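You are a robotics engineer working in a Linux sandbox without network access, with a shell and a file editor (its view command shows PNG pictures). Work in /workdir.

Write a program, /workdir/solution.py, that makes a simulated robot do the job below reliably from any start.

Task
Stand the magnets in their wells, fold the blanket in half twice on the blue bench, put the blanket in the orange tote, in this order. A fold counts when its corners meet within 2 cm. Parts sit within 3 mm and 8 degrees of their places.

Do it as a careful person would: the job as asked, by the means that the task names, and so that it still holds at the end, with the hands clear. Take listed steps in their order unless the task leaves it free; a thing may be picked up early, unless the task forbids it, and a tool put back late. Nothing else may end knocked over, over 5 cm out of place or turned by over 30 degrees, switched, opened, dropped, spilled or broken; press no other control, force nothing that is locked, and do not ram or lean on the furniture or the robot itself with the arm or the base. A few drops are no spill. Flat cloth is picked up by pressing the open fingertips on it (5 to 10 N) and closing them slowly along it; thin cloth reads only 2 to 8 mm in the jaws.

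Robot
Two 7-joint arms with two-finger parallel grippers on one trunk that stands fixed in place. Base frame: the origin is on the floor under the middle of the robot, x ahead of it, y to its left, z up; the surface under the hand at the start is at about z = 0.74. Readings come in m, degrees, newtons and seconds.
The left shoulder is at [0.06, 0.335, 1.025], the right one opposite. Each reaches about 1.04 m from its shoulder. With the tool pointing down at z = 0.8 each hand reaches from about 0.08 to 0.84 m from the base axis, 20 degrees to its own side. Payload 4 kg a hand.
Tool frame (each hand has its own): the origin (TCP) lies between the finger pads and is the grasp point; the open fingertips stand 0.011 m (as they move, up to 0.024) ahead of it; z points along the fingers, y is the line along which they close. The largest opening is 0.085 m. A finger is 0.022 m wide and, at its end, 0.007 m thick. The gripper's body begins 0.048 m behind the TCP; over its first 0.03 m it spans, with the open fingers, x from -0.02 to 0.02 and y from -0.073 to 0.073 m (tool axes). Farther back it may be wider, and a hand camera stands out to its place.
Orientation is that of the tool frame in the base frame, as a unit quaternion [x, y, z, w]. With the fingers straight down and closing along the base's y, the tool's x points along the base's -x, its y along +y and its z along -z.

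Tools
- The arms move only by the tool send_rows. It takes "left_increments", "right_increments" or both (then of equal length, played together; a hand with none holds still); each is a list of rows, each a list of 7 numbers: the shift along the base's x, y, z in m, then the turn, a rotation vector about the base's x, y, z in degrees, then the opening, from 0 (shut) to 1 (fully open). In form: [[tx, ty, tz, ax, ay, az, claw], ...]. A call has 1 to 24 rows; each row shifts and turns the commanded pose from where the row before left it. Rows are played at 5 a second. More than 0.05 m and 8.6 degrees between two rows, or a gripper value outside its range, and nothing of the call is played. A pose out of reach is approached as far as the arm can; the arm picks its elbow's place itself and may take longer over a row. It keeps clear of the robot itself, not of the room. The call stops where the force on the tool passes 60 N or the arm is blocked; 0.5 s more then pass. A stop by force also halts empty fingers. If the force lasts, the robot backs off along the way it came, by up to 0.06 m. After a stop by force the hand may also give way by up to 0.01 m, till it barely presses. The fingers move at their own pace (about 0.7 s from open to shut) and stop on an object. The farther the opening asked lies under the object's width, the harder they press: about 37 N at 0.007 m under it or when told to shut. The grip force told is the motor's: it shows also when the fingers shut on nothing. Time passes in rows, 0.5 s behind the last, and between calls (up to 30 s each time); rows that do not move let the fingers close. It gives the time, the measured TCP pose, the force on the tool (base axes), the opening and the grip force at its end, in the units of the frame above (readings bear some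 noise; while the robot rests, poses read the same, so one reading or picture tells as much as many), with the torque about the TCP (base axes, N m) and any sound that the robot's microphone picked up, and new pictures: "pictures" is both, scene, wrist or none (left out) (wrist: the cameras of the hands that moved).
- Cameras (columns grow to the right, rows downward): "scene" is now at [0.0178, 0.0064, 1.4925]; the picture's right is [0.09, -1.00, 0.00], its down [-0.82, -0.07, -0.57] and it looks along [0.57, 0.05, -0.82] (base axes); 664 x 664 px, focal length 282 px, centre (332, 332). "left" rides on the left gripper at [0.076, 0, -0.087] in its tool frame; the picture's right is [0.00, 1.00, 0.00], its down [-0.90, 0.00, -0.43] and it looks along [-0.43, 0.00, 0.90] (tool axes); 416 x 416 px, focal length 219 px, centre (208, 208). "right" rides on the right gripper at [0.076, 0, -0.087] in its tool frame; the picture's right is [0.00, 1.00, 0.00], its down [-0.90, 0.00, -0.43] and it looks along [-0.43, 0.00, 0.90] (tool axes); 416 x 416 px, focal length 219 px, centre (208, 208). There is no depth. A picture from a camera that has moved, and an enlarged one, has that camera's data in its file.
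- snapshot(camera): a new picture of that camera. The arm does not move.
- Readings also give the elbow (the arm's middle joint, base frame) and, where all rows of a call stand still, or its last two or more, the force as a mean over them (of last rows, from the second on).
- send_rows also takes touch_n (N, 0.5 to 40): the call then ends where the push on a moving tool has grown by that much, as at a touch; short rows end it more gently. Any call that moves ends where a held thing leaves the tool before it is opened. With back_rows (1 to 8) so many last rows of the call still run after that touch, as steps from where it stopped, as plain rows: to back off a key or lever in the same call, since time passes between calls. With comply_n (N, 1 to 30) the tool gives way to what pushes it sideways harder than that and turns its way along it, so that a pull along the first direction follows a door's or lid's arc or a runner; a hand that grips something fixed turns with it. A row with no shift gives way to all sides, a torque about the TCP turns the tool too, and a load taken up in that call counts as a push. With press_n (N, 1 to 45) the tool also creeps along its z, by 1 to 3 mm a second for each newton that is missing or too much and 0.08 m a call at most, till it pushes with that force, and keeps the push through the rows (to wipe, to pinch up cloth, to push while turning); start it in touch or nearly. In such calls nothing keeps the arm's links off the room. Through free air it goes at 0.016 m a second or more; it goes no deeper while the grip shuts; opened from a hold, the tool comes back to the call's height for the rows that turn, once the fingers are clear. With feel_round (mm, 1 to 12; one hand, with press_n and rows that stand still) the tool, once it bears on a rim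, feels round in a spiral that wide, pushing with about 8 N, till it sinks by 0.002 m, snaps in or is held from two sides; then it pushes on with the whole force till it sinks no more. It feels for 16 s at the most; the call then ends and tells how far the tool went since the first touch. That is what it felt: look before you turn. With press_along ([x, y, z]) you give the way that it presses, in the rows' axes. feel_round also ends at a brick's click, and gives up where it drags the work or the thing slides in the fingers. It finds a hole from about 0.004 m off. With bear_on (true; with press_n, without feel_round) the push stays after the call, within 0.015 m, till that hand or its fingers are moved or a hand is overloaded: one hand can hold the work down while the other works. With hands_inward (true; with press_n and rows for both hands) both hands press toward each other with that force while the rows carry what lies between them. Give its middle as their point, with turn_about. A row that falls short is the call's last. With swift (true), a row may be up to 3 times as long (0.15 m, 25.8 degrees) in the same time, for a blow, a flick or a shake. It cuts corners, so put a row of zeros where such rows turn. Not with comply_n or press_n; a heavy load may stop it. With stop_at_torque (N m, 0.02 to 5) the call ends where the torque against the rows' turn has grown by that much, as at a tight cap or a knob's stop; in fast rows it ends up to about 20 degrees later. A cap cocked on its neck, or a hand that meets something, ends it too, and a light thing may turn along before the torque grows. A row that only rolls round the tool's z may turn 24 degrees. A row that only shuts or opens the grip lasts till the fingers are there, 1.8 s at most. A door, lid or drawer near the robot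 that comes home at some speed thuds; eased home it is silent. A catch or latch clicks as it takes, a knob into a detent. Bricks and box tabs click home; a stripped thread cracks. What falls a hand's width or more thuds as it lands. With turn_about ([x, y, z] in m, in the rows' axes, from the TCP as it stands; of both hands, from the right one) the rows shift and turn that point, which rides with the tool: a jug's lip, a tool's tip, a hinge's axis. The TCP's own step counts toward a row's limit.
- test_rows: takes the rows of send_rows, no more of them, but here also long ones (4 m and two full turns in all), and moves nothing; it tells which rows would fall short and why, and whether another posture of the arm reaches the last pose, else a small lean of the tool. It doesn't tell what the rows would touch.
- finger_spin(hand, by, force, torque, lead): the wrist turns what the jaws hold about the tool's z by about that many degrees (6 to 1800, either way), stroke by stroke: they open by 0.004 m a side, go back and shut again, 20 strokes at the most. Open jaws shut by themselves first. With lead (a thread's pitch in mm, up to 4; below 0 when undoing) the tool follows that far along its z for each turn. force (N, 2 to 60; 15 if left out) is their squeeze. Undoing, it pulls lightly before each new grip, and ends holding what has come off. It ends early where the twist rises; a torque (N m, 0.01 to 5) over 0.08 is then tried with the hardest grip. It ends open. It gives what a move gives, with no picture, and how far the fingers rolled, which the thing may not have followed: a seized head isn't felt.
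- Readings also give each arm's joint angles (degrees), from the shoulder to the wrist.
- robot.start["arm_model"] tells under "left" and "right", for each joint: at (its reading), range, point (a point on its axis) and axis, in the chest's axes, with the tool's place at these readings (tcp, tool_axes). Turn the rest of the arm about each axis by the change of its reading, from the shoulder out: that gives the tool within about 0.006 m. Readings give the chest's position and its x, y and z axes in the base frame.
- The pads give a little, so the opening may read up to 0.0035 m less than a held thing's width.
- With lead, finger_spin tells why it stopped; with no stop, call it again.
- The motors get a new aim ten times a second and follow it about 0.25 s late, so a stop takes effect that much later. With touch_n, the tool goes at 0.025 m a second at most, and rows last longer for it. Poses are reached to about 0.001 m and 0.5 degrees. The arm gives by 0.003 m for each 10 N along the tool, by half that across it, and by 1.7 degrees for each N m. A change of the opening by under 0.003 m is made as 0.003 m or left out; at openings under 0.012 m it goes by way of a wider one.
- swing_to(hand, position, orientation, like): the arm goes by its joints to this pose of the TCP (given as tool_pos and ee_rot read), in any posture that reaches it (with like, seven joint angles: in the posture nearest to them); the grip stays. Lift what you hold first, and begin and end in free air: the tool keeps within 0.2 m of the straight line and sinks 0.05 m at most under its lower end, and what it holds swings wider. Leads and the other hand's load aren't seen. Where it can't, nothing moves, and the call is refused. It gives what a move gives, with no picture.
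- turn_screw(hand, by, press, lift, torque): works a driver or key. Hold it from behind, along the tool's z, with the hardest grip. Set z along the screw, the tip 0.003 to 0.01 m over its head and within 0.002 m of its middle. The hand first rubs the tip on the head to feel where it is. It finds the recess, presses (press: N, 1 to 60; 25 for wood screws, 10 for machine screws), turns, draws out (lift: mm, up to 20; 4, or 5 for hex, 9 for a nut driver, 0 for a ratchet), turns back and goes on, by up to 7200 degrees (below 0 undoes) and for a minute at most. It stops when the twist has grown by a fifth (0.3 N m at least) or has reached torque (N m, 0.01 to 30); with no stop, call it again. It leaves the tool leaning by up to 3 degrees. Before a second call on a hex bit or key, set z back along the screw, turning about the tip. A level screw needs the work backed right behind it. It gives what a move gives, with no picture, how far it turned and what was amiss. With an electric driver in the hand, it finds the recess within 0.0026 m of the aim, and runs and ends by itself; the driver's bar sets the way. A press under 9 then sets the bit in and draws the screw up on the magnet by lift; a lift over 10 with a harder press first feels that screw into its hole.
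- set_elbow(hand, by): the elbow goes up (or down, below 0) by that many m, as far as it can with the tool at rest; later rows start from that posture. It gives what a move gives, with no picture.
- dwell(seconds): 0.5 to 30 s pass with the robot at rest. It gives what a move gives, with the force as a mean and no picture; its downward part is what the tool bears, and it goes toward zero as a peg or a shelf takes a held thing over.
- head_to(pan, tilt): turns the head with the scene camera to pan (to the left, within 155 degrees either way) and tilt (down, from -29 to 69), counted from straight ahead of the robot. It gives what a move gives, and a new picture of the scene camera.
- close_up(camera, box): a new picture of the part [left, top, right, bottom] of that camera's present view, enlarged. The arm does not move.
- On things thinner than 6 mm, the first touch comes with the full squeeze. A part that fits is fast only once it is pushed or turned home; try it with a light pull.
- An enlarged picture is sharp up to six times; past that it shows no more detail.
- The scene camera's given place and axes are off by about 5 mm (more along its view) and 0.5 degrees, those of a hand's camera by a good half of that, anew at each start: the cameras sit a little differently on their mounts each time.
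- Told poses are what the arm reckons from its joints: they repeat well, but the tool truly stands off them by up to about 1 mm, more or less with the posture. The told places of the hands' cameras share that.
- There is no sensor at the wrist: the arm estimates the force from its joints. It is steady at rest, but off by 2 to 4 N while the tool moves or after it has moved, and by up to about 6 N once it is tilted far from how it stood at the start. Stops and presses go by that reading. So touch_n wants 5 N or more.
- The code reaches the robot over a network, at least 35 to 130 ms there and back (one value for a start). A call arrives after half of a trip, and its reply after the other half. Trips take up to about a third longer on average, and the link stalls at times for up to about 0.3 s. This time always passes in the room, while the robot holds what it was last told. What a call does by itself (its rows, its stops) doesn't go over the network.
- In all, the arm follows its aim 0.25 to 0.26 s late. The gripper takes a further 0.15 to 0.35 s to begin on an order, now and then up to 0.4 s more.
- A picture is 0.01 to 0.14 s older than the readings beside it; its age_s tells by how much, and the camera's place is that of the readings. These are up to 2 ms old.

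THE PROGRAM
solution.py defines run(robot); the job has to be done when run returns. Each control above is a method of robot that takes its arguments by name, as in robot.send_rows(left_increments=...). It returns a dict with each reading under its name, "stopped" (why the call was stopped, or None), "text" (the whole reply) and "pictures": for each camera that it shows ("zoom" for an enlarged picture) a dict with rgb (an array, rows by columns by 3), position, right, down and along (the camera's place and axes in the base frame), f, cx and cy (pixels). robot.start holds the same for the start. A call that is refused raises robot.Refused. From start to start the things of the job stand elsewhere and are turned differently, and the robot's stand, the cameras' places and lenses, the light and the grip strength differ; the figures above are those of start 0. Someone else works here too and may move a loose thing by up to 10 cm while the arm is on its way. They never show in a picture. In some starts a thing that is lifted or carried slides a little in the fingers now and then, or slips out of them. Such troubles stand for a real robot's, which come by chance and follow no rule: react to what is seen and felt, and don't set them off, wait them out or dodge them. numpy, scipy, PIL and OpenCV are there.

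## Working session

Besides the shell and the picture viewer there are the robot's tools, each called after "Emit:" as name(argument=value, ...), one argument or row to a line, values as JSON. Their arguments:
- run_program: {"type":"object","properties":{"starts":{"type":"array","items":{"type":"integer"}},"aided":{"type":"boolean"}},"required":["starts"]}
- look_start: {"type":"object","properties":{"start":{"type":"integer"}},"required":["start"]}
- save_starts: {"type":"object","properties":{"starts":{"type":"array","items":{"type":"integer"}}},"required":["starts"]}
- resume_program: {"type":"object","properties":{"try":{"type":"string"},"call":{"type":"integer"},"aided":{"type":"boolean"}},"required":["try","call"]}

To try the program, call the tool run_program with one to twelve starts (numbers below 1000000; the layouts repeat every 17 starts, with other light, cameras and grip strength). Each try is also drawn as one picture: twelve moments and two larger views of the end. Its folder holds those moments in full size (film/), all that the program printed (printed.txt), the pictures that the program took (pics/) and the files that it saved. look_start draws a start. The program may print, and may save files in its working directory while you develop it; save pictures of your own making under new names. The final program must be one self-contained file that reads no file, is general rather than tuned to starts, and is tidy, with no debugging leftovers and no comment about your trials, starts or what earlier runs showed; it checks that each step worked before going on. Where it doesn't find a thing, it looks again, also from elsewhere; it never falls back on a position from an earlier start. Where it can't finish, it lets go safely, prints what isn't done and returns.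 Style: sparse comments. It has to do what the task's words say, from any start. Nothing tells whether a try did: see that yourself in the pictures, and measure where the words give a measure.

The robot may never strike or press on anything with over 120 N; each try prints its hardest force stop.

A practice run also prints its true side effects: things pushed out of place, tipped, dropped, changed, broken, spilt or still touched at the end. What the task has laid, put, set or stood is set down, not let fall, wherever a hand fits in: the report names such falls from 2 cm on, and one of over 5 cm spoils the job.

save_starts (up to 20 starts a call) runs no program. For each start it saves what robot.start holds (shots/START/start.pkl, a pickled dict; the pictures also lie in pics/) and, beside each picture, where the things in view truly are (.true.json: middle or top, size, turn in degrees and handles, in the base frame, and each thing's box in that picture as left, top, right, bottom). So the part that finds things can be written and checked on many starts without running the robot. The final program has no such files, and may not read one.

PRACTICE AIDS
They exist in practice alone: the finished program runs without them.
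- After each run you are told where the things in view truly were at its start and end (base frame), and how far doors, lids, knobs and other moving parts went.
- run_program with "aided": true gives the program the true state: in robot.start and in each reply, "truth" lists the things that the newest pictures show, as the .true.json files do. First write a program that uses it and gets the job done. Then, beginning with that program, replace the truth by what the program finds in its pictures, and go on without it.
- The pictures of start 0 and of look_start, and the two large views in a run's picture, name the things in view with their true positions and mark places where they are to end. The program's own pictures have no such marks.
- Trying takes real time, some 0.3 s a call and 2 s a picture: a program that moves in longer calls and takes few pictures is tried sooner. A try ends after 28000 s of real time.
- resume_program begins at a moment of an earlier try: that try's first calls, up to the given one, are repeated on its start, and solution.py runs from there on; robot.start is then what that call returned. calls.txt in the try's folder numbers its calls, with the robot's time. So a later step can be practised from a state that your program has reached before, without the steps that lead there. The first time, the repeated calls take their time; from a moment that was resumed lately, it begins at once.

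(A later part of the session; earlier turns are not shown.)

```bash
cd /workdir && sed -n 1,520p dev/cloth.py
```

```text
# ---------------------------------------------------------------- the blanket: shapes

SHORT, LONG = 0.355, 0.475
SIZES = ((LONG, SHORT), (SHORT, LONG))
DIAGONAL = math.hypot(SHORT, LONG)
JAWS, INSET, BEND = 0.058, 0.026, 0.003
TWO_PLIES, FOUR_PLIES = 0.0014, 0.0034
HEM, LET_GO = 0.03, 0.035
RIDGE, LOOP, ROLL = 0.02, 0.053, 0.038  # cloth in the fingers: first fold, second fold, packet


def shortfall(opening):
    """How far the open fingertips stand behind the shut ones."""
    return 0.0134 * (opening / STROKE) ** 2.7


def trail(f, sign, length, taken, clear=0.025, last=0.015):
    """Stations that draw a hanging piece out flat round a frame's origin; `taken` of its length is in the fingers."""
    hang = length - taken
    path = ((-0.07, hang + clear), (0.07, hang - 0.055), (hang - 0.011, last + 0.026), (hang - 0.005, last))
    return [f.shifted(sign * (a - length / 2), up) for a, up in path]


def haul(edge, hang, last=0.015):
    """Stations that lower a hanging piece before the bench's edge and draw it up over that."""
    return [edge.shifted(a, up) for a, up in ((-0.04, hang + 0.04), (-0.04, 0.04), (0.02, 0.03), (hang + 0.03, last))]


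def haul_flaps(edge):
    """The same for the two free corners that hang from the diagonal."""
    return [edge.shifted(a, up) for a, up in ((0.15, 0.33), (-0.06, 0.32), (-0.06, 0.11), (0.05, 0.1), (0.29, 0.09))]


def trail_tail(f, back=0.0):
    """Points on the way of a hand that trails the hanging blanket; its lowest end comes to lie farther back by `back`."""
    return [f(-0.12, 0, 0.62), f(0.13 - back / 2, 0, 0.43 - back / 2), f(0.38 - back / 2, 0, 0.27 - back / 2)]


def crease(corners, trust=(1, 1)):
    """The line that best mirrors each side's two corners onto each other, and the width across."""
    left, right = corners.mean(1)
    f = line(left, right)

    def misfit(x):
        g = Frame(f(x[0]), f.az + x[1])
        return [t * e for t, (a, b) in zip(trust, corners) for e in ((a + b - 2 * g.origin) @ g.ahead, (a - b) @ g.left)]

    shift, turn = optimize.least_squares(misfit, [0, 0], x_scale=[0.001, 0.2], gtol=1e-14).x
    return Frame(f(shift), f.az + turn), norm(left - right)


def crossing(f, g):
    """Where the crosswise axes of two frames meet."""
    return f(0, g.local(f.origin)[0] / -(f.left @ g.ahead))


class Outline:
    """The blanket as one picture shows it, laid onto the bench top."""
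    CELL = 0.0015

    def __init__(self, view, bench, centre, radius=0.45, z=TOP + 0.002):
        cells = grid(at(centre, z), radius, self.CELL)
        warm, green = view.sample((view.r - view.b) / (view.r + view.b), cells), view.sample(view.g / view.r, cells, 1)
        cloth = (warm > 0.06) & (green > 0.68) & (view.sample(view.r, cells) > 35) & (bench.read(bench.space, cells) > -0.03)
        ring = next(iter(rings(ndimage.binary_opening(cloth, np.ones((3, 3))))), None)
        if ring is None or cv2.contourArea(ring) * self.CELL ** 2 < 0.001:
            raise Setback('the blanket is not in view')
        self.view = view
        inside = filled(ring, cloth)
        self.inside = at(cells[inside], TOP)
        shading = view.sample(ndimage.gaussian_gradient_magnitude(np.log(view.r + view.g), 0.8), cells)
        inner = ndimage.binary_erosion(inside, iterations=6)
        self.relief = (np.clip(shading / np.median(shading[inside]) - 2, 0, 4) * inner)[inside]
        self.rim = at(cells[ring[:, 1], ring[:, 0]], TOP)
        backdrop = ndimage.binary_dilation((warm < -0.04) | (green < 0.62), np.ones((3, 3)), 4)
        self.clear = self.rim[backdrop[ring[:, 1], ring[:, 0]]]
        self.centre = self.inside.mean(0)

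    def lobe(self, point, radius=0.04):
        """The share of a disc round a rim point that is cloth, and the way into the cloth."""
        near = self.inside[norm(self.inside - point) < radius]
        return len(near) * self.CELL ** 2 / (math.pi * radius ** 2), unit(near.mean(0) - point)

    def corner(self, toward):
        """The corner that stands out most that way, and the ways along its two edges if it lies flat and square."""
        index = (self.rim @ toward).argmax()
        tip = self.rim[index]
        ring = np.roll(self.rim, -index, 0)
        a, b = line(ring[30], ring[4]), line(ring[-30], ring[-4])
        if abs(a.left @ b.left) < 0.35 and self.view.shows(tip) and norm(crossing(a, b) - tip) < 0.008:
            return crossing(a, b), [a.left, b.left]
        return tip, []

    def roughness(self, a, b):
        """How uneven the cloth looks along a stretch of its rim."""
        ahead, left = line(a, b).local(self.inside)
        return self.relief[(abs(ahead) < 0.06) & (abs(left) < norm(a - b) / 2)].mean()

    def edge(self, f, offsets, reach=0.04):
        """The straight edge near a frame's crosswise axis between two offsets, and how far the rim strays from it."""
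        ahead, left = f.local(self.clear)
        near = (abs(ahead) < reach) & (left > min(offsets)) & (left < max(offsets))
        if near.sum() * self.CELL < 0.03:
            raise Setback('an edge of the blanket is not where it should be')
        fit = optimize.least_squares(lambda x: x[0] + x[1] * left[near] - ahead[near], [np.median(ahead[near]), 0],
                                     x_scale=[0.001, 0.01], loss='soft_l1', f_scale=0.001, gtol=1e-14)
        return Frame(f(fit.x[0]), f.az - math.degrees(fit.x[1])), np.percentile(abs(fit.fun), 90)

    def hems(self):
        """The straight stretches of rim that may be whole edges: a blemish, the ends, and the blanket's size from there."""
        ends = cv2.approxPolyDP(self.rim[:, :2].astype(np.float32), 0.012, True)[:, 0]
        ends = np.c_[ends, np.full(len(ends), TOP)]
        for (a, b), (length, width) in itertools.product(zip(ends, np.roll(ends, 1, 0)), SIZES):
            if line(a, b).local(self.centre)[0] < 0:
                a, b = b, a
            f, lack = line(a, b), width - norm(a - b)
            if -0.025 < lack < 0.07 and length - 0.14 < f.local(self.rim)[0].max() < length + 0.06:
                try:
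                    a, b = (self.edge(Frame(p, f.az), (0.01 * s, 0.08 * s), 0.015)[0].origin for p, s in ((a, -1), (b, 1)))
                except Setback:
                    continue
                rough = max(self.roughness(a, a - 0.08 * f.left), self.roughness(b, b + 0.08 * f.left))
                blunt = max(abs(self.lobe(p)[0] - 0.25) for p in (a, b))
                print('hem', width, round(lack, 3), round(rough, 2), round(blunt, 3), float(f.az), f.origin)
                yield max(lack, 0) / 0.02 + rough / 0.3 + blunt / 0.05, (a, b), length, width

    def corners(self, az):
        """Where the four edges meet, by side (left, right) and end (ahead, behind), and how ragged the edges are."""
        centre, _, turn = cv2.minAreaRect(self.rim[:, :2].astype(np.float32))
        edges = []
        for quarter in (0, 180, 90, -90):
            f = Frame(np.r_[centre, TOP], az + wrap(4 * (turn - az)) / 4 + quarter)
            ahead, left = f.local(self.rim)
            edges.append(self.edge(f.shifted(ahead.max()), 0.75 * np.array([left.min(), left.max()])))
        frames, strays = zip(*edges)
        return np.array([[crossing(side, end) for end in frames[:2]] for side in frames[2:]]), np.array(strays)


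# ---------------------------------------------------------------- the blanket: where to work

def dangling(hand, p):
    return easiest(hand, p, tilt=45, tilts=(-20, 40 + 90 * min(p[..., 2].max() - TOP, 0.55)))


class Layout:
    """Chooses places and hand poses that both arms reach with ease."""

    def __init__(self, bench):
        self.bench = bench
        self.tails = {h: self.plan_tail(h) for h in HANDS}
        self.flaps = self.plan_flaps()
        self.picker, self.rough = self.plan_rough()

    def frames(self, footprint, turns, count=400):
        """Frames in which the points (ahead, left, margin) lie on free bench."""
        spots = self.bench.spots
        every = Frame(np.repeat(spots, len(turns), 0), np.tile(turns, len(spots)))
        lack = np.max([margin - self.bench.room(every(a, s)) for a, s, margin in footprint], 0)
        fitting = np.flatnonzero(lack <= max(np.sort(lack)[10], 0))
        near = norm(every.origin[fitting, :2]) < norm(every.origin[fitting, :2]).min() + 0.2
        return every[np.random.default_rng(0).permutation(fitting[near])[:count]]

    def plan_tail(self, holder):
        """Where one hand trails the lowest end over the bench for the other."""
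        taker = OTHER[holder]
        turns = self.bench.front.az + SIDE[holder] * np.arange(30, 151, 15)
        f = self.frames([(-0.12, 0, 0.09), (0.1, 0, 0.11), (0.3, 0, 0.08)], turns)
        track = [dangling(holder, p) for p in trail_tail(f)]
        cost = sum(c + self.hazard({holder: q, taker: resting(taker, self.bench.middle)}) for q, c in track)
        for a in (0, 0.17):
            q, c = choices(taker, f(a), f.az, 10, (-20, 40))
            cost += (c + self.hazard({taker: q, holder: track[-1][0][:, None]})).min(-1)
        return f[cost.argmin()]

    def plan_flaps(self):
        """Where at the bench's edge the blanket is drawn up when it hangs from its diagonal."""
        edge = self.bench.edge(0.23)
        cramped = sum(np.maximum(0.06 - self.bench.read(self.bench.clutter, edge(0.29, s * 0.27)), 0) for s in (-1, 1))
        return edge[(self.effort(self.abreast(haul_flaps(edge), DIAGONAL - 0.07)) + 60 * cramped).argmin()]

    def sheets(self, length, width):
        """Frames that face away from the robot, with room for the flat blanket."""
        turns = self.bench.front.az + np.arange(-120, 121, 7.5)
        turns = turns[abs(wrap(turns - heading(self.bench.middle) / 2)) < 70]
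        return self.frames([(a * length / 2, s * width / 2, 0.02) for s in (1, 0, -1) for a in (1.1, 0.3, -0.3, -1)], turns, 250)

    def plan_rough(self):
        """The hand that takes a flap, and where to lay the blanket so that the short edge on its side is within reach."""
        f = self.sheets(SHORT, LONG)
        laying = self.effort(self.laying(f, LONG - 0.06))
        plans = []
        for h in HANDS:
            side = Frame(f(0, SIDE[h] * (LONG / 2 - HEM)), f.az)
            cost = laying + 2 * np.minimum(*(self.astride(side.turned(turn), SHORT)[1] for turn in (90, -90)))
            plans.append((cost.min(), h, f[cost.argmin()]))
        print('rough', [(round(float(c), 1), h, float(f.az)) for c, h, f in plans])
        return min(plans, key=lambda plan: plan[0])[1:]

    def plan_spread(self, ends, length, width):
        """For drawing the blanket out by an edge: the cost, the grips, the stations, and where it comes to lie."""
        hem, span = line(*ends).shifted(HEM), norm(ends[0] - ends[1])
        front, f = self.bench.edge(width / 2 + 0.02), self.sheets(length, width)
        ways = [(sign, f, trail(f, sign, length, HEM + RIDGE, last=LET_GO), 2) for sign in (1, -1)]
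        ways.append((1, front.shifted(0.03 + length / 2), haul(front, length - HEM - RIDGE, LET_GO), 0))
        plans = []
        for sign, f, stations, bias in ways:
            start = hem.turned(90 + 90 * sign)
            grips, pinching = self.astride(start, span)
            folding = np.min([self.astride(f.turned(turn), SHORT)[1] for turn in ((0,) if length > width else (90, -90))], 0)
            cost = bias + 2 * (pinching + folding) + self.effort(self.track(start, grips, stations))
            best = cost.argmin()
            plans.append((cost[best], grips, [g[best] for g in stations], f[best].box(length + 0.06, width + 0.06)))
        print('spreading', [round(float(plan[0]), 1) for plan in plans])
        return min(plans, key=lambda plan: plan[0])

    def hazard(self, poses):
        """A cost for hands that come near each other or the things on the bench."""
        low = sum(np.maximum(0.01 - self.bench.headroom(balls(h, poses[h])[..., 1:8, :], RADII[1:8]), 0) for h in HANDS)
        return (np.maximum(0.06 - clearance(poses), 0) / 0.04) ** 2 + (low / 0.01) ** 2

    def pair(self, options):
        """The best of both hands' choices taken together, and its cost."""
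        (a, left), (b, right) = (options[h] for h in HANDS)
        cost = left[..., :, None] + right[..., None, :] + self.hazard({'left': a[..., :, None, :], 'right': b[..., None, :, :]})
        cost = cost.reshape(left.shape[:-1] + (-1,))
        i, j = np.divmod(cost.argmin(-1), right.shape[-1])
        return {'left': pick(a, i), 'right': pick(b, j)}, cost.min(-1)

    def effort(self, track):
        """A quick estimate of a track's cost."""
        return sum(sum(c.min(-1) for _, c in options.values())
                   + np.minimum(self.hazard({h: pick(q, c.argmin(-1)) for h, (q, c) in options.items()}), 1)
                   for options in track)

    def astride(self, f, width):
        """The best poses for pinching the two ends of a crease, and their cost."""
        turns, leans = np.repeat([-90, 90], 7), np.tile(np.arange(-20, 41, 10), 2)
        q = {h: pose(f(0, SIDE[h] * (width / 2 - INSET))[..., None, :], f.az[..., None] + turns, leans) for h in HANDS}
        return self.pair({h: (q[h], strain(h, q[h]) + ((leans - 5) / 60) ** 2) for h in HANDS})

    def abreast(self, stations, width, turn=30):
        """Both hands' choices at each station, side by side and turned toward each other."""
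        for g in stations:
            up = g.origin[..., 2].max() - TOP
            yield {h: choices(h, g(0, SIDE[h] * width / 2), g.az - SIDE[h] * turn, 100 * up - 15, (-40, 55 + 90 * up), 45)
                   for h in HANDS}

    def laying(self, f, width):
        return self.abreast(trail(f, -1, SHORT, 0.04, last=LET_GO), width, 60)

    def track(self, start, grips, stations):
        """Both hands' choices on the way that lifts a pinched line and takes it through the stations."""
        width = norm(grips['left'][:3] - grips['right'][:3])
        first = stations[0]
        lift = [Frame(at(start.origin + s * (first.origin - start.origin), TOP + r * (first.origin[..., 2] - TOP + 0.02)),
                      start.az + s * wrap(first.az - start.az)) for s, r in ((0.05, 0.5), (0.2, 1), (0.6, 1))]
        for g in lift + stations:
            up = g.origin[..., 2].max() - TOP
            options = {h: choices(h, g(0, SIDE[h] * width / 2), q[3] + g.az - start.az, q[4], (-20, 40 + 100 * up),
                                  roll=45 if up < 0.035 else 60) for h, q in grips.items()}
            yield {h: (q, cost + ((q[..., 4] - grips[h][4]) / 50) ** 2) for h, (q, cost) in options.items()}

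    def into_tote(self, place, start, sign, length):
        """Stations that lay the packet across the tote."""
        f = Frame(place.origin, place.az + math.copysign(90, wrap(start.az - place.az)))
        return trail(f.shifted(sign * 0.006, FLOOR), sign, length, ROLL, clear=0.05)

    def plan_folds(self, start, place):
        """Where at the bench's edge the first fold is drawn up; the second crease, and the way the packet is drawn."""
        edge, hang = self.bench.edge(SHORT / 2 + 0.02), LONG / 2 - RIDGE
        hauling = self.effort(self.track(start, self.astride(start, SHORT)[0], haul(edge, hang))) + norm(edge.origin - start.origin)
        plans = []
        for turn, sign in itertools.product((90, -90), (1, -1)):
            creases = Frame(edge(0.03 + LONG / 4), edge.az + turn)
            cost = hauling + sum(3 * self.astride(creases.shifted(sign * a), LONG / 2)[1] for a in (0, 0.08))
            f = creases[cost.argmin()]
            packing = self.track(f, self.astride(f, LONG / 2)[0], self.into_tote(place, f, sign, SHORT / 2))
            plans.append((cost.min() + sum(self.pair(options)[1] for options in packing), haul(edge[cost.argmin()], hang), f, sign))
        print('packing', [(round(float(c), 1), float(f.az), s) for c, _, f, s in plans])
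        return min(plans, key=lambda plan: plan[0])[1:]


# ---------------------------------------------------------------- the blanket: handling

class Blanket:
    def __init__(self, arms, bench, bed):
        self.arms, self.bench, self.layout = arms, bench, Layout(bench)
        self.bed = bed
        self.expect(bench.heap)

    def place(self):
        """The middle of the tote's large compartment."""
        return self.bench.tote.shifted(self.bed)

    def expect(self, centre, size=0.4):
        """Notes where to look for the blanket next."""
        self.whereabouts = Frame(at(centre, TOP), self.bench.front.az).box(size, size)

    def check_hold(self, *hands):
        if not all(self.arms.holds(h) for h in hands or HANDS):
            raise Setback('the blanket slipped out')

    def gather(self, poses, wide, narrow=0.012, above=0.04, drift=np.zeros(3)):
        """Presses the open fingertips on the cloth and draws them together along it; the hands go by drift meanwhile."""
        arms = self.arms
        for h in poses:
            arms.claw[h] = wide / STROKE
        arms.glide({h: [moved(q, (up + 0.00018 * abs(q[4])) * UP) for up in (above, 0.006 - shortfall(wide))]
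                    for h, q in poses.items()})
        count = round((wide - narrow) / 0.006)
        widths = np.linspace(wide, narrow, count + 1)
        shifts = drift / count - 0.6 * np.diff(shortfall(widths))[:, None] * UP
        press = dict(press_n=8, press_along=[0, 0, -1])
        for _ in range(3):
            arms.play({h: [[0] * 6 + [wide / STROKE]] * 4 for h in poses}, **press)
            if all(arms.now[h + '_ft_force'][2] > 5 for h in poses):
                break
        arms.play({h: np.c_[shifts, np.zeros((count, 3)), widths[1:] / STROKE] for h in poses}, **press)
        for h in poses:
            arms.claw[h] = narrow / STROKE
        print('pinch', [(arms.gap(h), arms.now[h + '_ft_force'][2]) for h in poses])

    def ease_off(self):
        self.arms.play({h: [[0, 0, 0.007, 0, 0, 0, self.arms.claw[h]]] for h in HANDS})

    def has_all_plies(self):
        self.arms.grip(HANDS, 0)
        print('pinch', [(self.arms.gap(h), self.arms.now[h + '_grasp_force']) for h in HANDS])
        return min(map(self.arms.gap, HANDS)) > FOUR_PLIES

    def lift(self, *hands):
        """Shuts the fingers and lifts what they pinch off the bench; tells whether it came along."""
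        rows = [[0, 0, 0.012, 0, 0, 0, 0]] * 2 + [[0] * 7]
        if self.arms.claw[hands[0]]:
            rows = [[0, 0, 0.002, 0, 0, 0, 0]] + [[0] * 7] * 6 + rows
        self.arms.claw.update(dict.fromkeys(hands, 0))
        self.arms.play({h: rows for h in hands})
        print('lifted', [(self.arms.gap(h), self.arms.now[h + '_grasp_force']) for h in hands])
        return all(self.arms.gap(h) > TWO_PLIES for h in hands)

    def pinch(self, hand, q, opening):
        self.gather({hand: q}, opening)
        return self.lift(hand)

    def beside(self, hand, q, cost):
        """The best of a hand's choices, with the other hand where it is."""
        cost = cost + self.layout.hazard({hand: q, OTHER[hand]: self.arms.pose(OTHER[hand])})
        return q.reshape(-1, 6)[cost.argmin()]

    def carry(self, station, width, turn=30):
        """Lifts both hands a little and brings them side by side."""
        goals = self.layout.pair(next(self.layout.abreast([station], width, turn)))[0]
        self.arms.glide({h: [in_reach(h, moved(self.arms.pose(h), 0.08 * UP)), goals[h]] for h in HANDS})
        self.check_hold()

    def follow(self, track):
        """Lets the hanging piece come to rest, and lays it down through the last three stations."""
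        track = [self.layout.pair(options)[0] for options in track]
        for part, step, rest in ((track[:-3], 0.04, 3), (track[-3:], 0.028, 0)):
            self.arms.glide({h: [p[h] for p in part] for h in HANDS}, step=step, rest=rest)
            print('follow', [self.arms.gap(h) for h in HANDS])
            self.check_hold()

    def sweep_off(self, ahead, opening=0.026, rise=0.0):
        """Opens the fingers and brushes the gathered cloth down ahead of them."""
        arms = self.arms
        arms.grip(HANDS, opening)
        steps = (0.006 * UP + ahead / 3, (0.008 + rise) * UP + ahead, 0.08 * UP + ahead)
        arms.glide({h: [moved(arms.pose(h), d) for d in steps] for h in HANDS}, step=0.02)

    def span(self):
        return norm(self.arms.tip('left') - self.arms.tip('right'))

    def stretch(self, most):
        """Draws the hands apart until the cloth is taut; gives the span."""
        arms = self.arms
        between = arms.tip('left') - arms.tip('right')
        more = max(most - norm(between), 0.004) / 2 * unit(between)
        arms.glide({h: [moved(arms.pose(h), SIDE[h] * more)] for h in HANDS}, step=0.01, ease=False, touch_n=7)
        print('stretch', self.span())
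        self.check_hold()
        return self.span()

    def let_go(self):
        self.arms.grip(HANDS, max(JAWS, *map(self.arms.gap, HANDS)))
        self.arms.rise(*HANDS, z=TOP + 0.1)

    def put_down(self):
        """Sets whatever is held aloft down on the free bench, and opens the hands."""
        arms, f = self.arms, self.layout.flaps.shifted(0.25)
        holders = [h for h in HANDS if arms.holds(h)]
        if any(arms.tip(h)[2] > TOP + 0.1 for h in holders):
            self.expect(f.origin, 0.5)
            with contextlib.suppress(Setback):
                if len(holders) == 2:
                    for up in (0.4, 0.06):
                        self.carry(f.shifted(0, up), min(self.span(), 0.3))
                else:
                    hand, = holders
                    arms.withdraw(OTHER[hand])
                    arms.go(hand, *(dangling(hand, at(p, TOP + up))[0]
                                    for p, up in ((arms.tip(hand), 0.55), (f.origin, 0.55), (f.origin, 0.06))))
        self.let_go()

    # From the heap to the flat sheet

    def take_any(self, outline, extra):
        """Pinches the heap at its most pointed end."""
        rim = outline.rim[::8]
        lobes = [outline.lobe(p) for p in rim]
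        spots = rim + (0.03 + 1.5 * extra) * np.array([inward for _, inward in lobes])
        hand = nearer(outline.centre)
        q, cost = easiest(hand, spots, swing=30)
        cost += 3 * np.array([share for share, _ in lobes]) - 2 * norm(rim - outline.centre)
        cost += (self.bench.read(self.bench.space, q) < 0.04) + 3 * (abs(self.bench.tote.outside(q)) < 0.05)
        self.arms.reach({hand: in_reach(hand, moved(q[cost.argmin()], 0.12 * UP))})
        if not self.pinch(hand, q[cost.argmin()], JAWS + extra):
            raise Setback('could not pick up the blanket')
        return hand

    def peek(self, hand, f, length, width):
        """The outline in a part of the bench, as the free hand sees it."""
        self.arms.claw[hand] = 1.0
        self.arms.rise(hand, z=TOP + 0.1)
        view = self.arms.view_from(hand, self.beside(hand, *sightings(hand, f.box(length, width))))
        return Outline(view, self.bench, f.origin, 0.3)

    def end_grip(self, hand, point, az, swing):
        """A pose with the low edges of the fingertips astride a point, facing along a line either way."""
        q = self.beside(hand, *choices(hand, np.tile(point, (2, 1)), az + np.array([0, 180]), 10, (-20, 40), swing))
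        return moved(q, 0.011 * np.sign(q[4]) * at(axes(q)[0], 0))

    def take_tail(self, holder):
        """Lets the blanket hang, trails its lowest end over the bench, and pinches that with the other hand."""
        arms, taker, f = self.arms, OTHER[holder], self.layout.tails[holder]
        back, extra, trailed = 0, 0, False
        for _ in range(4):
            if not trailed:
                arms.withdraw(taker)
                top, *rest = (dangling(holder, p)[0] for p in trail_tail(f, back))
                arms.go(holder, in_reach(holder, dangling(holder, at(arms.tip(holder), top[2]))[0]), top, rest=3)
                self.expect(f(0.1), 0.5)
                self.check_hold(holder)
                arms.go(holder, *rest, step=0.035)
            self.check_hold(holder)
            outline = self.peek(taker, f.shifted(0.08), 0.36, 0.22)
            tip, edges = outline.corner(-f.ahead)
            inward = unit(sum(edges)) if edges else outline.lobe(tip)[1]
            q = self.end_grip(taker, tip + (0.031 + extra) * inward, heading(inward), 30)
            print('tail', f.local(tip), heading(inward) - f.az, bool(edges), strain(taker, q), q[3:])
            trailed = strain(taker, q) < 2
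            if not trailed:
                back = np.clip(back + f.local(tip)[0] - 0.08, 0, 0.24)
            elif self.pinch(taker, q, 0.044 + extra):
                return
            else:
                extra += 0.008
        raise Setback('could not pinch the trailing end')

    def holds_diagonal(self):
        self.carry(self.layout.flaps.shifted(0.22, 0.22), min(self.span(), 0.42))
        return self.stretch(DIAGONAL) > DIAGONAL - 0.105

    def take_flap(self):
        """Lays the two free corners on the bench and changes one hand over to one; tells whether a long edge is held."""
        arms, f, picker = self.arms, self.layout.flaps, self.layout.picker
        self.follow(self.layout.abreast(haul_flaps(f), self.span() - 0.02))
        self.expect(f(0.2), 0.5)
        arms.grip([picker], STROKE)
        kept = at(arms.tip(OTHER[picker]), TOP)
        for extra in (0, 0.004, 0.008):
            outline = self.peek(picker, Frame(f(0.12, SIDE[picker] * 0.04), f.az), 0.26, 0.36)
            corners = [outline.corner(way(f.az + 180 - SIDE[picker] * turn)) for turn in (30, 15, 45, 0, -25)]
            print('flap', [(np.round(f.local(tip), 3), bool(edges), round(apart(tip, kept), 3)) for tip, edges in corners])
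            corners = [(tip, edges) for tip, edges in corners if edges and f.local(tip)[0] < 0.2]
            if not corners:
                break
            tip, edges = max(corners, key=lambda corner: apart(corner[0], kept))
            across, along = sorted(edges, key=lambda edge: edge @ (kept - tip))
            q = self.end_grip(picker, tip + (HEM + extra) * across + (INSET + extra) * along, heading(along), 15)
            if strain(picker, q) < 3 and self.pinch(picker, q, 0.044 + extra):
                return apart(tip, kept) > SHORT - 0.03
        return False

    def holds_long_edge(self):
        self.carry(self.layout.rough.shifted(0, 0.38), min(self.span(), LONG - 0.11), 60)
        return SHORT - 0.02 < self.stretch(LONG) < LONG - 0.01

    def lay_roughly(self, holder):
        """Goes hand over hand by the lowest end to two opposite corners, then to a long edge, and lays the blanket down."""
        picker, f = self.layout.picker, self.layout.rough
        for _ in range(10):
            try:
                self.take_tail(holder)
                holder = OTHER[holder]
                if self.holds_diagonal():
                    holder = picker
                    if self.take_flap() and self.holds_long_edge():
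                        width = self.span() - 0.012
                        self.follow(self.layout.laying(Frame(f(0, SIDE[picker] * (LONG - 0.1 - width) / 2), f.az), width))
                        self.whereabouts = f.box(SHORT + 0.06, LONG + 0.06)
                        return self.let_go()
            except Setback as setback:
                print('SETBACK', setback, self.arms.now['time'])
                if not any(map(self.arms.holds, HANDS)):
                    raise
            holder = holder if self.arms.holds(holder) else OTHER[holder]
        raise Setback('could not get hold of a long edge')

    def spread(self, grips, stations, whereabouts):
        """Takes the blanket by an edge and draws it out flat."""
        self.arms.reach({h: moved(q, 0.07 * UP) for h, q in grips.items()})
        self.gather(grips, 0.044)
        self.take_along(stations)
        self.whereabouts = whereabouts
        self.let_go()

    def find(self):
```

```bash
cd /workdir && sed -n 520,670p dev/cloth.py && cat dev/room.py && cat dev/t28.py dev/dbg.py dev/s2.sh dev/pics.py dev/mont.py
```

```text
    def find(self):
        """The outline of the whole blanket."""
        for size in (0.5, 0.6, 0.6):
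            try:
                outline = self.inspect(self.whereabouts)
            except Setback:
                self.expect(survey_bench(self.arms, self.bench.tote).heap, size)
                continue
            centre, sides, turn = cv2.minAreaRect(outline.rim[:, :2].astype(np.float32))
            hidden = (~outline.view.unscreened(outline.rim)).mean()
            print('found', hidden, sides)
            self.whereabouts = Frame(np.r_[centre, TOP], turn).box(*(np.array(sides) + 0.06 + 0.3 * hidden))
            if hidden < 0.1 + 2 * (size - 0.5):
                return outline
        raise Setback('got no clear view of the blanket')

    def flat_corners(self, outline):
        """The corners, those of the smoother end first, if the blanket lies flat; else None."""
        _, sides, turn = cv2.minAreaRect(outline.rim[:, :2].astype(np.float32))
        f = Frame(np.tile(outline.centre, (2, 1)), turn + 90 * (sides[0] < sides[1]) + np.array([0, 180]))
        if abs(np.sort(sides) - (SHORT, LONG)).max() > 0.04:
            return None
        corners, strays = outline.corners(f.az[self.layout.astride(f, SHORT)[1].argmin()])
        corners = corners[:, np.argsort([outline.roughness(*corners[:, end]) for end in (0, 1)])]
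        lengths, widths = norm(corners[:, 0] - corners[:, 1]) - LONG, norm(corners[0] - corners[1]) - SHORT
        blunt = norm(outline.rim - corners[..., None, :]).min(-1) * outline.view.unscreened(corners)
        print('size', 1000 * lengths, 1000 * widths, 1000 * strays, 1000 * blunt.ravel(), [outline.roughness(*corners[:, end]) for end in (0, 1)], corners[..., :2].ravel())
        if abs(lengths).max() > 0.02 or abs(widths).max() > 0.014 or blunt.max() > 0.014:
            return None
        corners[:, 1] = corners[:, 0] + LONG * unit(corners[:, 1] - corners[:, 0])
        return corners

    def unfold(self):
        """Works on the blanket, by how it looks, until it lies flat; gives its corners."""
        spreads = 0
        for attempt in range(14):
            try:
                outline = self.find()
                with contextlib.suppress(Setback):
                    corners = self.flat_corners(outline)
                    if corners is not None:
                        return corners
                plans = [(blemish, self.layout.plan_spread(*hem)) for blemish, *hem in outline.hems() if spreads < 4]
                plans = [(blemish + plan[0] / 20, plan[1:]) for blemish, plan in plans if plan[0] < 35]
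                if plans:
                    spreads += 1
                    self.spread(*min(plans, key=lambda plan: plan[0])[1])
                    print('STAGE spread', self.arms.now['time'])
                else:
                    spreads = 0
                    self.lay_roughly(self.take_any(outline, 0.008 * (attempt % 3)))
                    print('STAGE rough', self.arms.now['time'])
            except Setback as setback:
                print('SETBACK', setback, self.arms.now['time'])
                self.put_down()
        raise Setback('could not lay the blanket flat')

    # Folding

    def inspect(self, points, z=TOP + 0.002):
        return Outline(self.arms.overlook(points), self.bench, points.mean(0), z=z)

    def measure(self, f, length, width, z=TOP + 0.002):
        """The corners of the piece, which must lie flat and be of the given size."""
        self.whereabouts = f.box(length + 0.08, width + 0.08)
        corners, strays = self.inspect(self.whereabouts, z).corners(f.az)
        lengths, widths = norm(corners[:, 0] - corners[:, 1]) - length, norm(corners[0] - corners[1]) - width
        print('size', 1000 * lengths, 1000 * widths, 1000 * strays, corners[..., :2].ravel())
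        if max(abs(lengths).max(), abs(widths).max()) > 0.03:
            raise Setback('the blanket does not lie as it should')
        return corners

    def hover(self, f, width, height):
        """Takes both hands over the ends of a line; gives the outlines that they see."""
        reply = self.arms.reach({h: moved(q, height * UP) for h, q in self.layout.astride(f, width)[0].items()}, 'wrist')
        return [Outline(self.arms.look(h, reply), self.bench, f.origin, 0.35) for h in HANDS]

    def refine(self, corners, ends):
        """The corners again, each side's as the hand over that side sees the given ends."""
        f, width = crease(corners)
        corners = corners.copy()
        for side, outline in enumerate(self.hover(f, width, 0.6 * norm(corners[0, 0] - corners[0, 1]) - 0.08)):
            inward = np.array([0.02, 0.11]) * (2 * side - 1)
            try:
                shifts = [outline.edge(Frame(corners[side, end], f.az), inward, 0.015)[0].origin - corners[side, end] for end in ends]
            except Setback:
                continue
            print('refine', side, [round(1000 * s @ f.ahead, 1) for s in shifts])
            corners[side] += shifts
        return corners

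    def take_along(self, stations):
        """Lifts the pinched line, so that the plies hang together, and lays them down through the stations."""
        grips = {h: self.arms.pose(h) for h in HANDS}
        if not self.lift(*HANDS):
            raise Setback('could not pinch the crease')
        self.follow(self.layout.track(line(*(at(grips[h][:3], TOP) for h in HANDS)), grips, stations))

    def fold_once(self, corners):
        """Folds the long way, by the crease; gives the plan for the second fold."""
        f, width = crease(self.refine(corners, [0]))
        stations, second, sign = self.layout.plan_folds(f, self.place())
        self.gather(self.layout.astride(f, width)[0], 0.042)
        self.take_along(stations)
        self.sweep_off(0.03 * stations[0].ahead)
        return self.measure(second, SHORT, LONG / 2), sign

    def fold_again(self, corners, sign):
        """Folds across the first fold; the ridge is gathered tall, so that the jaws hold both plies below its top."""
        arms = self.arms
        opener = HANDS[int((corners[0, 0] - corners[1, 0]) @ self.bench.ahead > 0)]
        f, width = crease(self.refine(corners, [0, 1]), [1 if h == opener else 0.4 for h in HANDS])
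        grips = self.layout.astride(f.shifted(-sign * BEND), width)[0]
        self.gather(grips, 0.076, 0.03)
        self.ease_off()
        arms.grip(HANDS, 0.076)
        self.gather(grips, 0.076, 0.022, above=0.003)
        self.ease_off()
        if not self.has_all_plies():
            raise Setback('could not pinch both plies')
        packet = f.shifted(sign * 0.02)
        self.take_along(trail(packet, sign, SHORT / 2, LOOP))
        self.sweep_off(0.03 * sign * f.ahead, 0.035, 0.02)
        return packet

    def take_packet(self, f, sign):
        """One finger of each hand holds the packet down, and the other rolls its crease up against that."""
        for _ in range(3):
            corners = self.measure(f, SHORT / 2 - 0.008, LONG / 2)
            ends = corners[:, int(sign > 0)]
            f, width = line(*corners.mean(1)), norm(ends[0] - ends[1])
            grips = self.layout.astride(line(*ends).shifted(sign * (0.124 + 0.031)), width)[0]
            for q in grips.values():
                q[5] = -2 * sign * (axes(q)[1] @ f.ahead)
            self.arms.reach({h: moved(q, 0.07 * UP) for h, q in grips.items()})
            self.gather(grips, 0.062, 0.016, drift=-0.023 * sign * f.ahead)
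            if self.has_all_plies():
                return f
            self.sweep_off(0.03 * sign * f.ahead, 0.035, 0.02)
        raise Setback('could not pick up the folded blanket')

    def put_away(self, packet, sign):
        stations = self.layout.into_tote(self.place(), self.take_packet(packet, sign), sign, SHORT / 2)
        self.take_along(stations)
        self.sweep_off(0.02 * sign * stations[0].ahead, 0.035, 0.02)
        self.measure(Frame(self.place().origin, stations[0].az), SHORT / 2 - 0.008, LONG / 2, TOP + FLOOR + 0.002)

    def fold_and_store(self, corners):
        corners, sign = self.fold_once(corners)
        self.bench.tote = survey_tote(self.arms, self.bench.tote)[0]
        self.put_away(self.fold_again(corners, sign), sign)


# ---------------------------------------------------------------- the tote and the bench

RIM, FLOOR = 0.032, 0.004


class Tote(Frame):
    """The tote's middle and long axis, as one view shows them."""

    def __init__(self, view, az):
        ring = next(iter(rings(view.orange())), None)
        if ring is None:
            raise Setback('the tote is not in view')
        rim = view.ground(ring, TOP + RIM)
        centre, size, turn = cv2.minAreaRect(rim[:, :2].astype(np.float32))
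        self.width, self.length = sorted(size)
        if not 0.12 < self.width < self.length < 0.6:
            raise Setback('the tote is not in view')
        turn += 90 * (size[0] < size[1])
        super().__init__(np.r_[centre, TOP], az + wrap(2 * (turn - az)) / 2)
        hull = cv2.contourArea(cv2.convexHull(rim[:, :2].astype(np.float32)))
        self.whole = view.shows(rim, 3).all() and ring[:, 1].max() < 0.81 * len(view.rgb) and hull > 0.94 * self.width * self.length

    def outside(self, points):
        """How far points lie outside the rim."""
        ahead, left = self.local(points)
        return np.maximum(abs(ahead) - self.length / 2, abs(left) - self.width / 2)

    def divider(self, well):
        """Where along the tote the wall behind the row of wells stands."""
        ahead = self.local(well)[0]
        return 2 * ahead - math.copysign(self.length / 2, ahead)


def sight_tote(arms):
    """The tote as the scene camera shows it."""
    view = arms.look('scene')
    pan = float(heading(view.axes[2]))
    for turn in (35, -35, 70, -70, 0):
        try:
            return Tote(view, pan)
        except Setback:
            view = arms.look('scene', arms.call('head_to', pan=pan + turn, tilt=50))
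    raise Setback('the tote was not found')


def survey_tote(arms, tote):
    """The tote and a view of it from above."""
    for margin in (0.07, 0.12, 0.18, 0.12):
        view = arms.overlook(tote.shifted(0, RIM).box(tote.length + margin, tote.width + margin))
        try:
            tote = Tote(view, tote.az)
        except Setback:
            arms.reach({})
            tote = sight_tote(arms)
            continue
        print('tote', tote.origin, tote.az, tote.length, tote.width, tote.whole)
        if tote.whole:
            return tote, view
    raise Setback('got no clear view of the tote')


class Bench:
    """A map of the blue bench: its near edge, the blanket's place, and the room round that."""
    CELL, RADIUS = 0.005, 0.9

    def __init__(self, views, centre, tote):
        self.tote = tote
        self.cells = cells = grid(at(centre, TOP), self.RADIUS, self.CELL)
        blue = ndimage.binary_opening(np.any([v.sample(v.pale_blue(), cells) > 0.5 for v in views], 0), iterations=2)
        if not blue.any():
            raise Setback('the bench is not in view')
        ring = rings(ndimage.binary_closing(blue, iterations=4))[0]
        hull = filled(cv2.convexHull(ring), blue)
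        yellow = np.any([v.sample(v.yellow(), cells) > 0.5 for v in views], 0) & hull & ~blue
        heap = next(iter(rings(ndimage.binary_opening(yellow, iterations=2))), None)
        if heap is None:
            raise Setback('the blanket is not in view')
        heap = filled(heap, blue)
        self.heap = cells[heap].mean(0)
        free = (blue | ndimage.binary_dilation(heap, iterations=4)) & hull
        free = ~ndimage.binary_opening(~free, iterations=2, border_value=1) | (tote.outside(cells) < 0.03) & hull
        self.space = self.CELL * (ndimage.distance_transform_edt(free) - ndimage.distance_transform_edt(~free) - 2)
        self.clutter = self.CELL * ndimage.distance_transform_edt(~ndimage.binary_opening(hull & ~free, iterations=3))
        self.front = self.near_edge(ring)
        self.ahead = self.front.ahead
        self.depth = self.front.local(cells[hull])[0].max()
        spots = cells[::3, ::3].reshape(-1, 3)
        self.spots = spots[(self.room(spots) > 0.012) & (norm(spots - self.heap) < 0.55)]
        self.middle = self.spots[self.room(self.spots).argmax()]

    def near_edge(self, ring):
        rim = self.cells[ring[:, 1], ring[:, 0]]
        corners = cv2.approxPolyDP(cv2.convexHull(ring), 3, True)[:, 0]
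        corners = self.cells[corners[:, 1], corners[:, 0]]
        sides = [line(a, b) for a, b in zip(corners, np.roll(corners, 1, 0))]
        sides = [Frame(f.origin, f.az + 180 * (f.local(self.heap)[0] < 0)) for f in sides]
        f = max(sides, key=lambda f: (f.origin @ f.ahead > 0) * (abs(f.local(rim)[0]) < 0.015).sum())
        ahead, left = f.local(rim[abs(f.local(rim)[0]) < 0.02])
        slope, offset = np.polyfit(left, ahead, 1)
        return Frame(f(offset + 2 * self.CELL), wrap(f.az - math.degrees(slope)))

    def read(self, field, points):
        index = (points[..., :2] - self.cells[0, 0, :2]) / self.CELL
        values = ndimage.map_coordinates(field, index.reshape(-1, 2).T, order=1, mode='nearest')
        return values.reshape(index.shape[:-1])

    def room(self, points):
        """How far points lie from anything that is not free bench."""
        return np.minimum(self.read(self.space, points), self.tote.outside(points))

    def headroom(self, centres, radii):
        """How far some balls keep from what stands on the bench and from the wall behind it."""
        outside = self.tote.outside(centres)
        floor = np.where(abs(outside) < 0.7 * radii + 0.004, RIM + 0.004, (outside < 0) * 0.008)
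        floor = np.where(self.read(self.clutter, centres) < radii, 0.13, floor)
        wall = self.depth - 0.05 - self.front.local(centres)[0]
        return (np.minimum(centres[..., 2] - TOP - floor, wall) - radii).min(-1)

    def edge(self, margin):
        """Frames along the near edge that have free bench to both sides."""
        along = self.front.local(self.heap)[1] + np.arange(-0.5, 0.5, 0.01)[:, None]
        room = np.min([self.room(self.front(a, along + s * margin)) for a in (0.04, 0.14, 0.24) for s in (-1, 0, 1)], 0)
        along = along[room >= min(room.max(), 0.004)]
        return Frame(self.front(0, along), np.full(len(along), self.front.az))


def line(left, right):
    return Frame((left + right) / 2, heading(left - right) - 90)


def survey_bench(arms, tote):
    """Maps the bench from the head and both hands."""
    reply = arms.reach({}, pictures='both')
    bench = Bench([arms.look(camera, reply) for camera in ('scene', *HANDS)], arms.focus, tote)
    arms.focus = bench.middle
    return bench

def run(robot):
    robot = Spy(robot); robot.cap = 290
    try:
        arms = Arms(robot)
        for h in HANDS: arms.swing(h, arms.rest_pose(h))
        for h in HANDS: arms.look(h)
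        tote = survey_tote(arms, sight_tote(arms))[0]
        b = Blanket(arms, survey_bench(arms, tote), 0.0275)
        corners = b.unfold()
        robot.cap = 380
        print('STAGE flat', arms.now['time'])
        b.fold_and_store(corners)
        print('STAGE done', arms.now['time'])
        arms.reach({})
    except Exception:
        print(_tb.format_exc())
        robot.cap = 1e9
        arms.look('scene')


import time as _time, traceback as _tb, builtins as _bi, json as _json
np.set_printoptions(precision=4, suppress=True, linewidth=220, legacy='1.25')
_LOG = open('log.txt', 'w', buffering=1)
def print(*a):
    _LOG.write('## ' + ' '.join(map(str, a)) + '\n')
    if a[0] in ('size', 'follow', 'pinch', 'stretch', 'tail', 'flap', 'found') and _SPY and 'blanket' in _SPY[0].truth:
        c = _SPY[0].corners(); d = [int(1000 * norm(c[i] - c[j])) for i, j in ((0, 1), (1, 2), (2, 3), (3, 0), (0, 2), (1, 3))]
        rel = np.round(1000 * (c - c.mean(0))).astype(int).tolist() if max(d) < 80 else np.round(1000 * (c - [0, 0, TOP])).astype(int).tolist()
        _LOG.write(f'##      TRUE {d} {rel} top {_SPY[0].truth["blanket"]["top_z"]}\n')
_SPY = []

class Spy:
    def __init__(s, robot):
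        _SPY.append(s); s.r = robot; s.start = robot.start; s.Refused = robot.Refused; s.n = 0; s.truth = {}; s.note(robot.start); s.t0 = _time.time(); s.last = None; s.cap = 1e9; s.t = 0
    def note(s, r):
        for t in r.get('truth') or []: s.truth[t['name']] = t
    def corners(s): return np.array(s.truth['blanket']['own_corners'])
    def __getattr__(s, name):
        def f(**k):
            if s.t > s.cap: raise TimeoutError('cap')
            r = getattr(s.r, name)(**k); s.n += 1; s.note(r); s.t = r.get('time') or s.t
            who = '<'.join(x.name for x in _tb.extract_stack()[::-1] if x.name not in ('f', 'call', 'play', 'glide', 'go', '<module>', 'run', '_run_code', '_run_module_as_main', '_run_module_code', 'run_path', '<listcomp>', '<dictcomp>'))
            who = '<'.join(who.split('<')[:5])
            line = f'[{s.n}] {name} {who} t={r.get("time")} real={_time.time()-s.t0:.0f} {"+".join(r.get("pictures") or {})}'
            if 'time' in r:
                for h in HANDS:
                    if h + '_increments' in k or k.get('hand') == h:
                        tip = np.array(r[h + '_tool_pos']) + Rotation.from_quat(r[h + '_ee_rot']).apply([0, 0, TIP])
                        line += f' | {h[0]} {tip} F{r[h+"_ft_force"]} gap {r[h+"_finger_gap"]} g{r[h+"_grasp_force"]} q{np.round(r[h+"_joint angles"]).astype(int)}'
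            _LOG.write(line + '\n')
            for l in r['text'].split('\n'):
                if not l.startswith(('left_', 'right_', 'time', 'chest', 'head pan', 'left joints', 'right joints', 'taken', 'stops so far')): _LOG.write('     > ' + l[:200] + '\n')
            if 'blanket' in s.truth and s.truth['blanket']['own_corners'] != s.last:
                s.last = s.truth['blanket']['own_corners']
                _LOG.write(f'     c {s.last} open {s.truth["blanket"]["lies_open"]} top {s.truth["blanket"]["top_z"]}\n')
            return r
        return f
#!/bin/sh
for d in $(ls -d runs/$1_start* | sort -t t -k3 -n); do echo "== $d"; grep -E "^## (${2:-STAGE|SETBACK|stretch|size|hem})|Error|Setback:" $d/log.txt | grep -v 'raise ' | cut -c4-${3:-170} | sed -E 's/([0-9]\.[0-9]{3})[0-9]+/\1/g' | awk '/^stretch/{printf "%s ", $2; p=1; next} {if(p)printf "\n"; p=0; print}'; done
"""usage: pics.py RUN pattern -> picture files taken by calls whose log line matches"""
import re,sys,glob
def pics(d,pat):
    files=sorted(glob.glob(d+'/pics/*.png')); nums=sorted({int(f.split('/')[-1][:3]) for f in files})[1:]
    out=[];k=0
    for l in open(d+'/log.txt'):
        m=re.match(r'\[(\d+)\] (\w+) (\S+) t=\S+ real=\d+ ([a-z+]+)',l)
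        if m:
            if re.search(pat,l): out+=[f for f in files if int(f.split('/')[-1][:3])==nums[k]]
            k+=1
    return out
if __name__=='__main__':
    for d in sorted(glob.glob('runs/%s_start*'%sys.argv[1]),key=lambda d:int(d.split('start')[1])): print(*pics(d,sys.argv[2]))
import sys
from PIL import Image, ImageDraw
def mont(files, out, cols=4, size=480):
    rows=(len(files)+cols-1)//cols
    W=Image.new('RGB',(cols*size,rows*size))
    for i,f in enumerate(files):
        im=Image.open(f).convert('RGB'); im.thumbnail((size,size)) if max(im.size)>size else None
        k=size/max(im.size); im=im.resize((int(im.size[0]*k),int(im.size[1]*k)),Image.LANCZOS)
        ImageDraw.Draw(im).text((4,4),(f.split('/')[1][4:].replace('start','s')+' ' if f.startswith('runs') else '')+f.split('/')[-1],fill='red')
        W.paste(im,((i%cols)*size,(i//cols)*size))
    W.save(out)
if __name__=='__main__':
    mont(sys.argv[4:],sys.argv[1],int(sys.argv[2]),int(sys.argv[3]))
```

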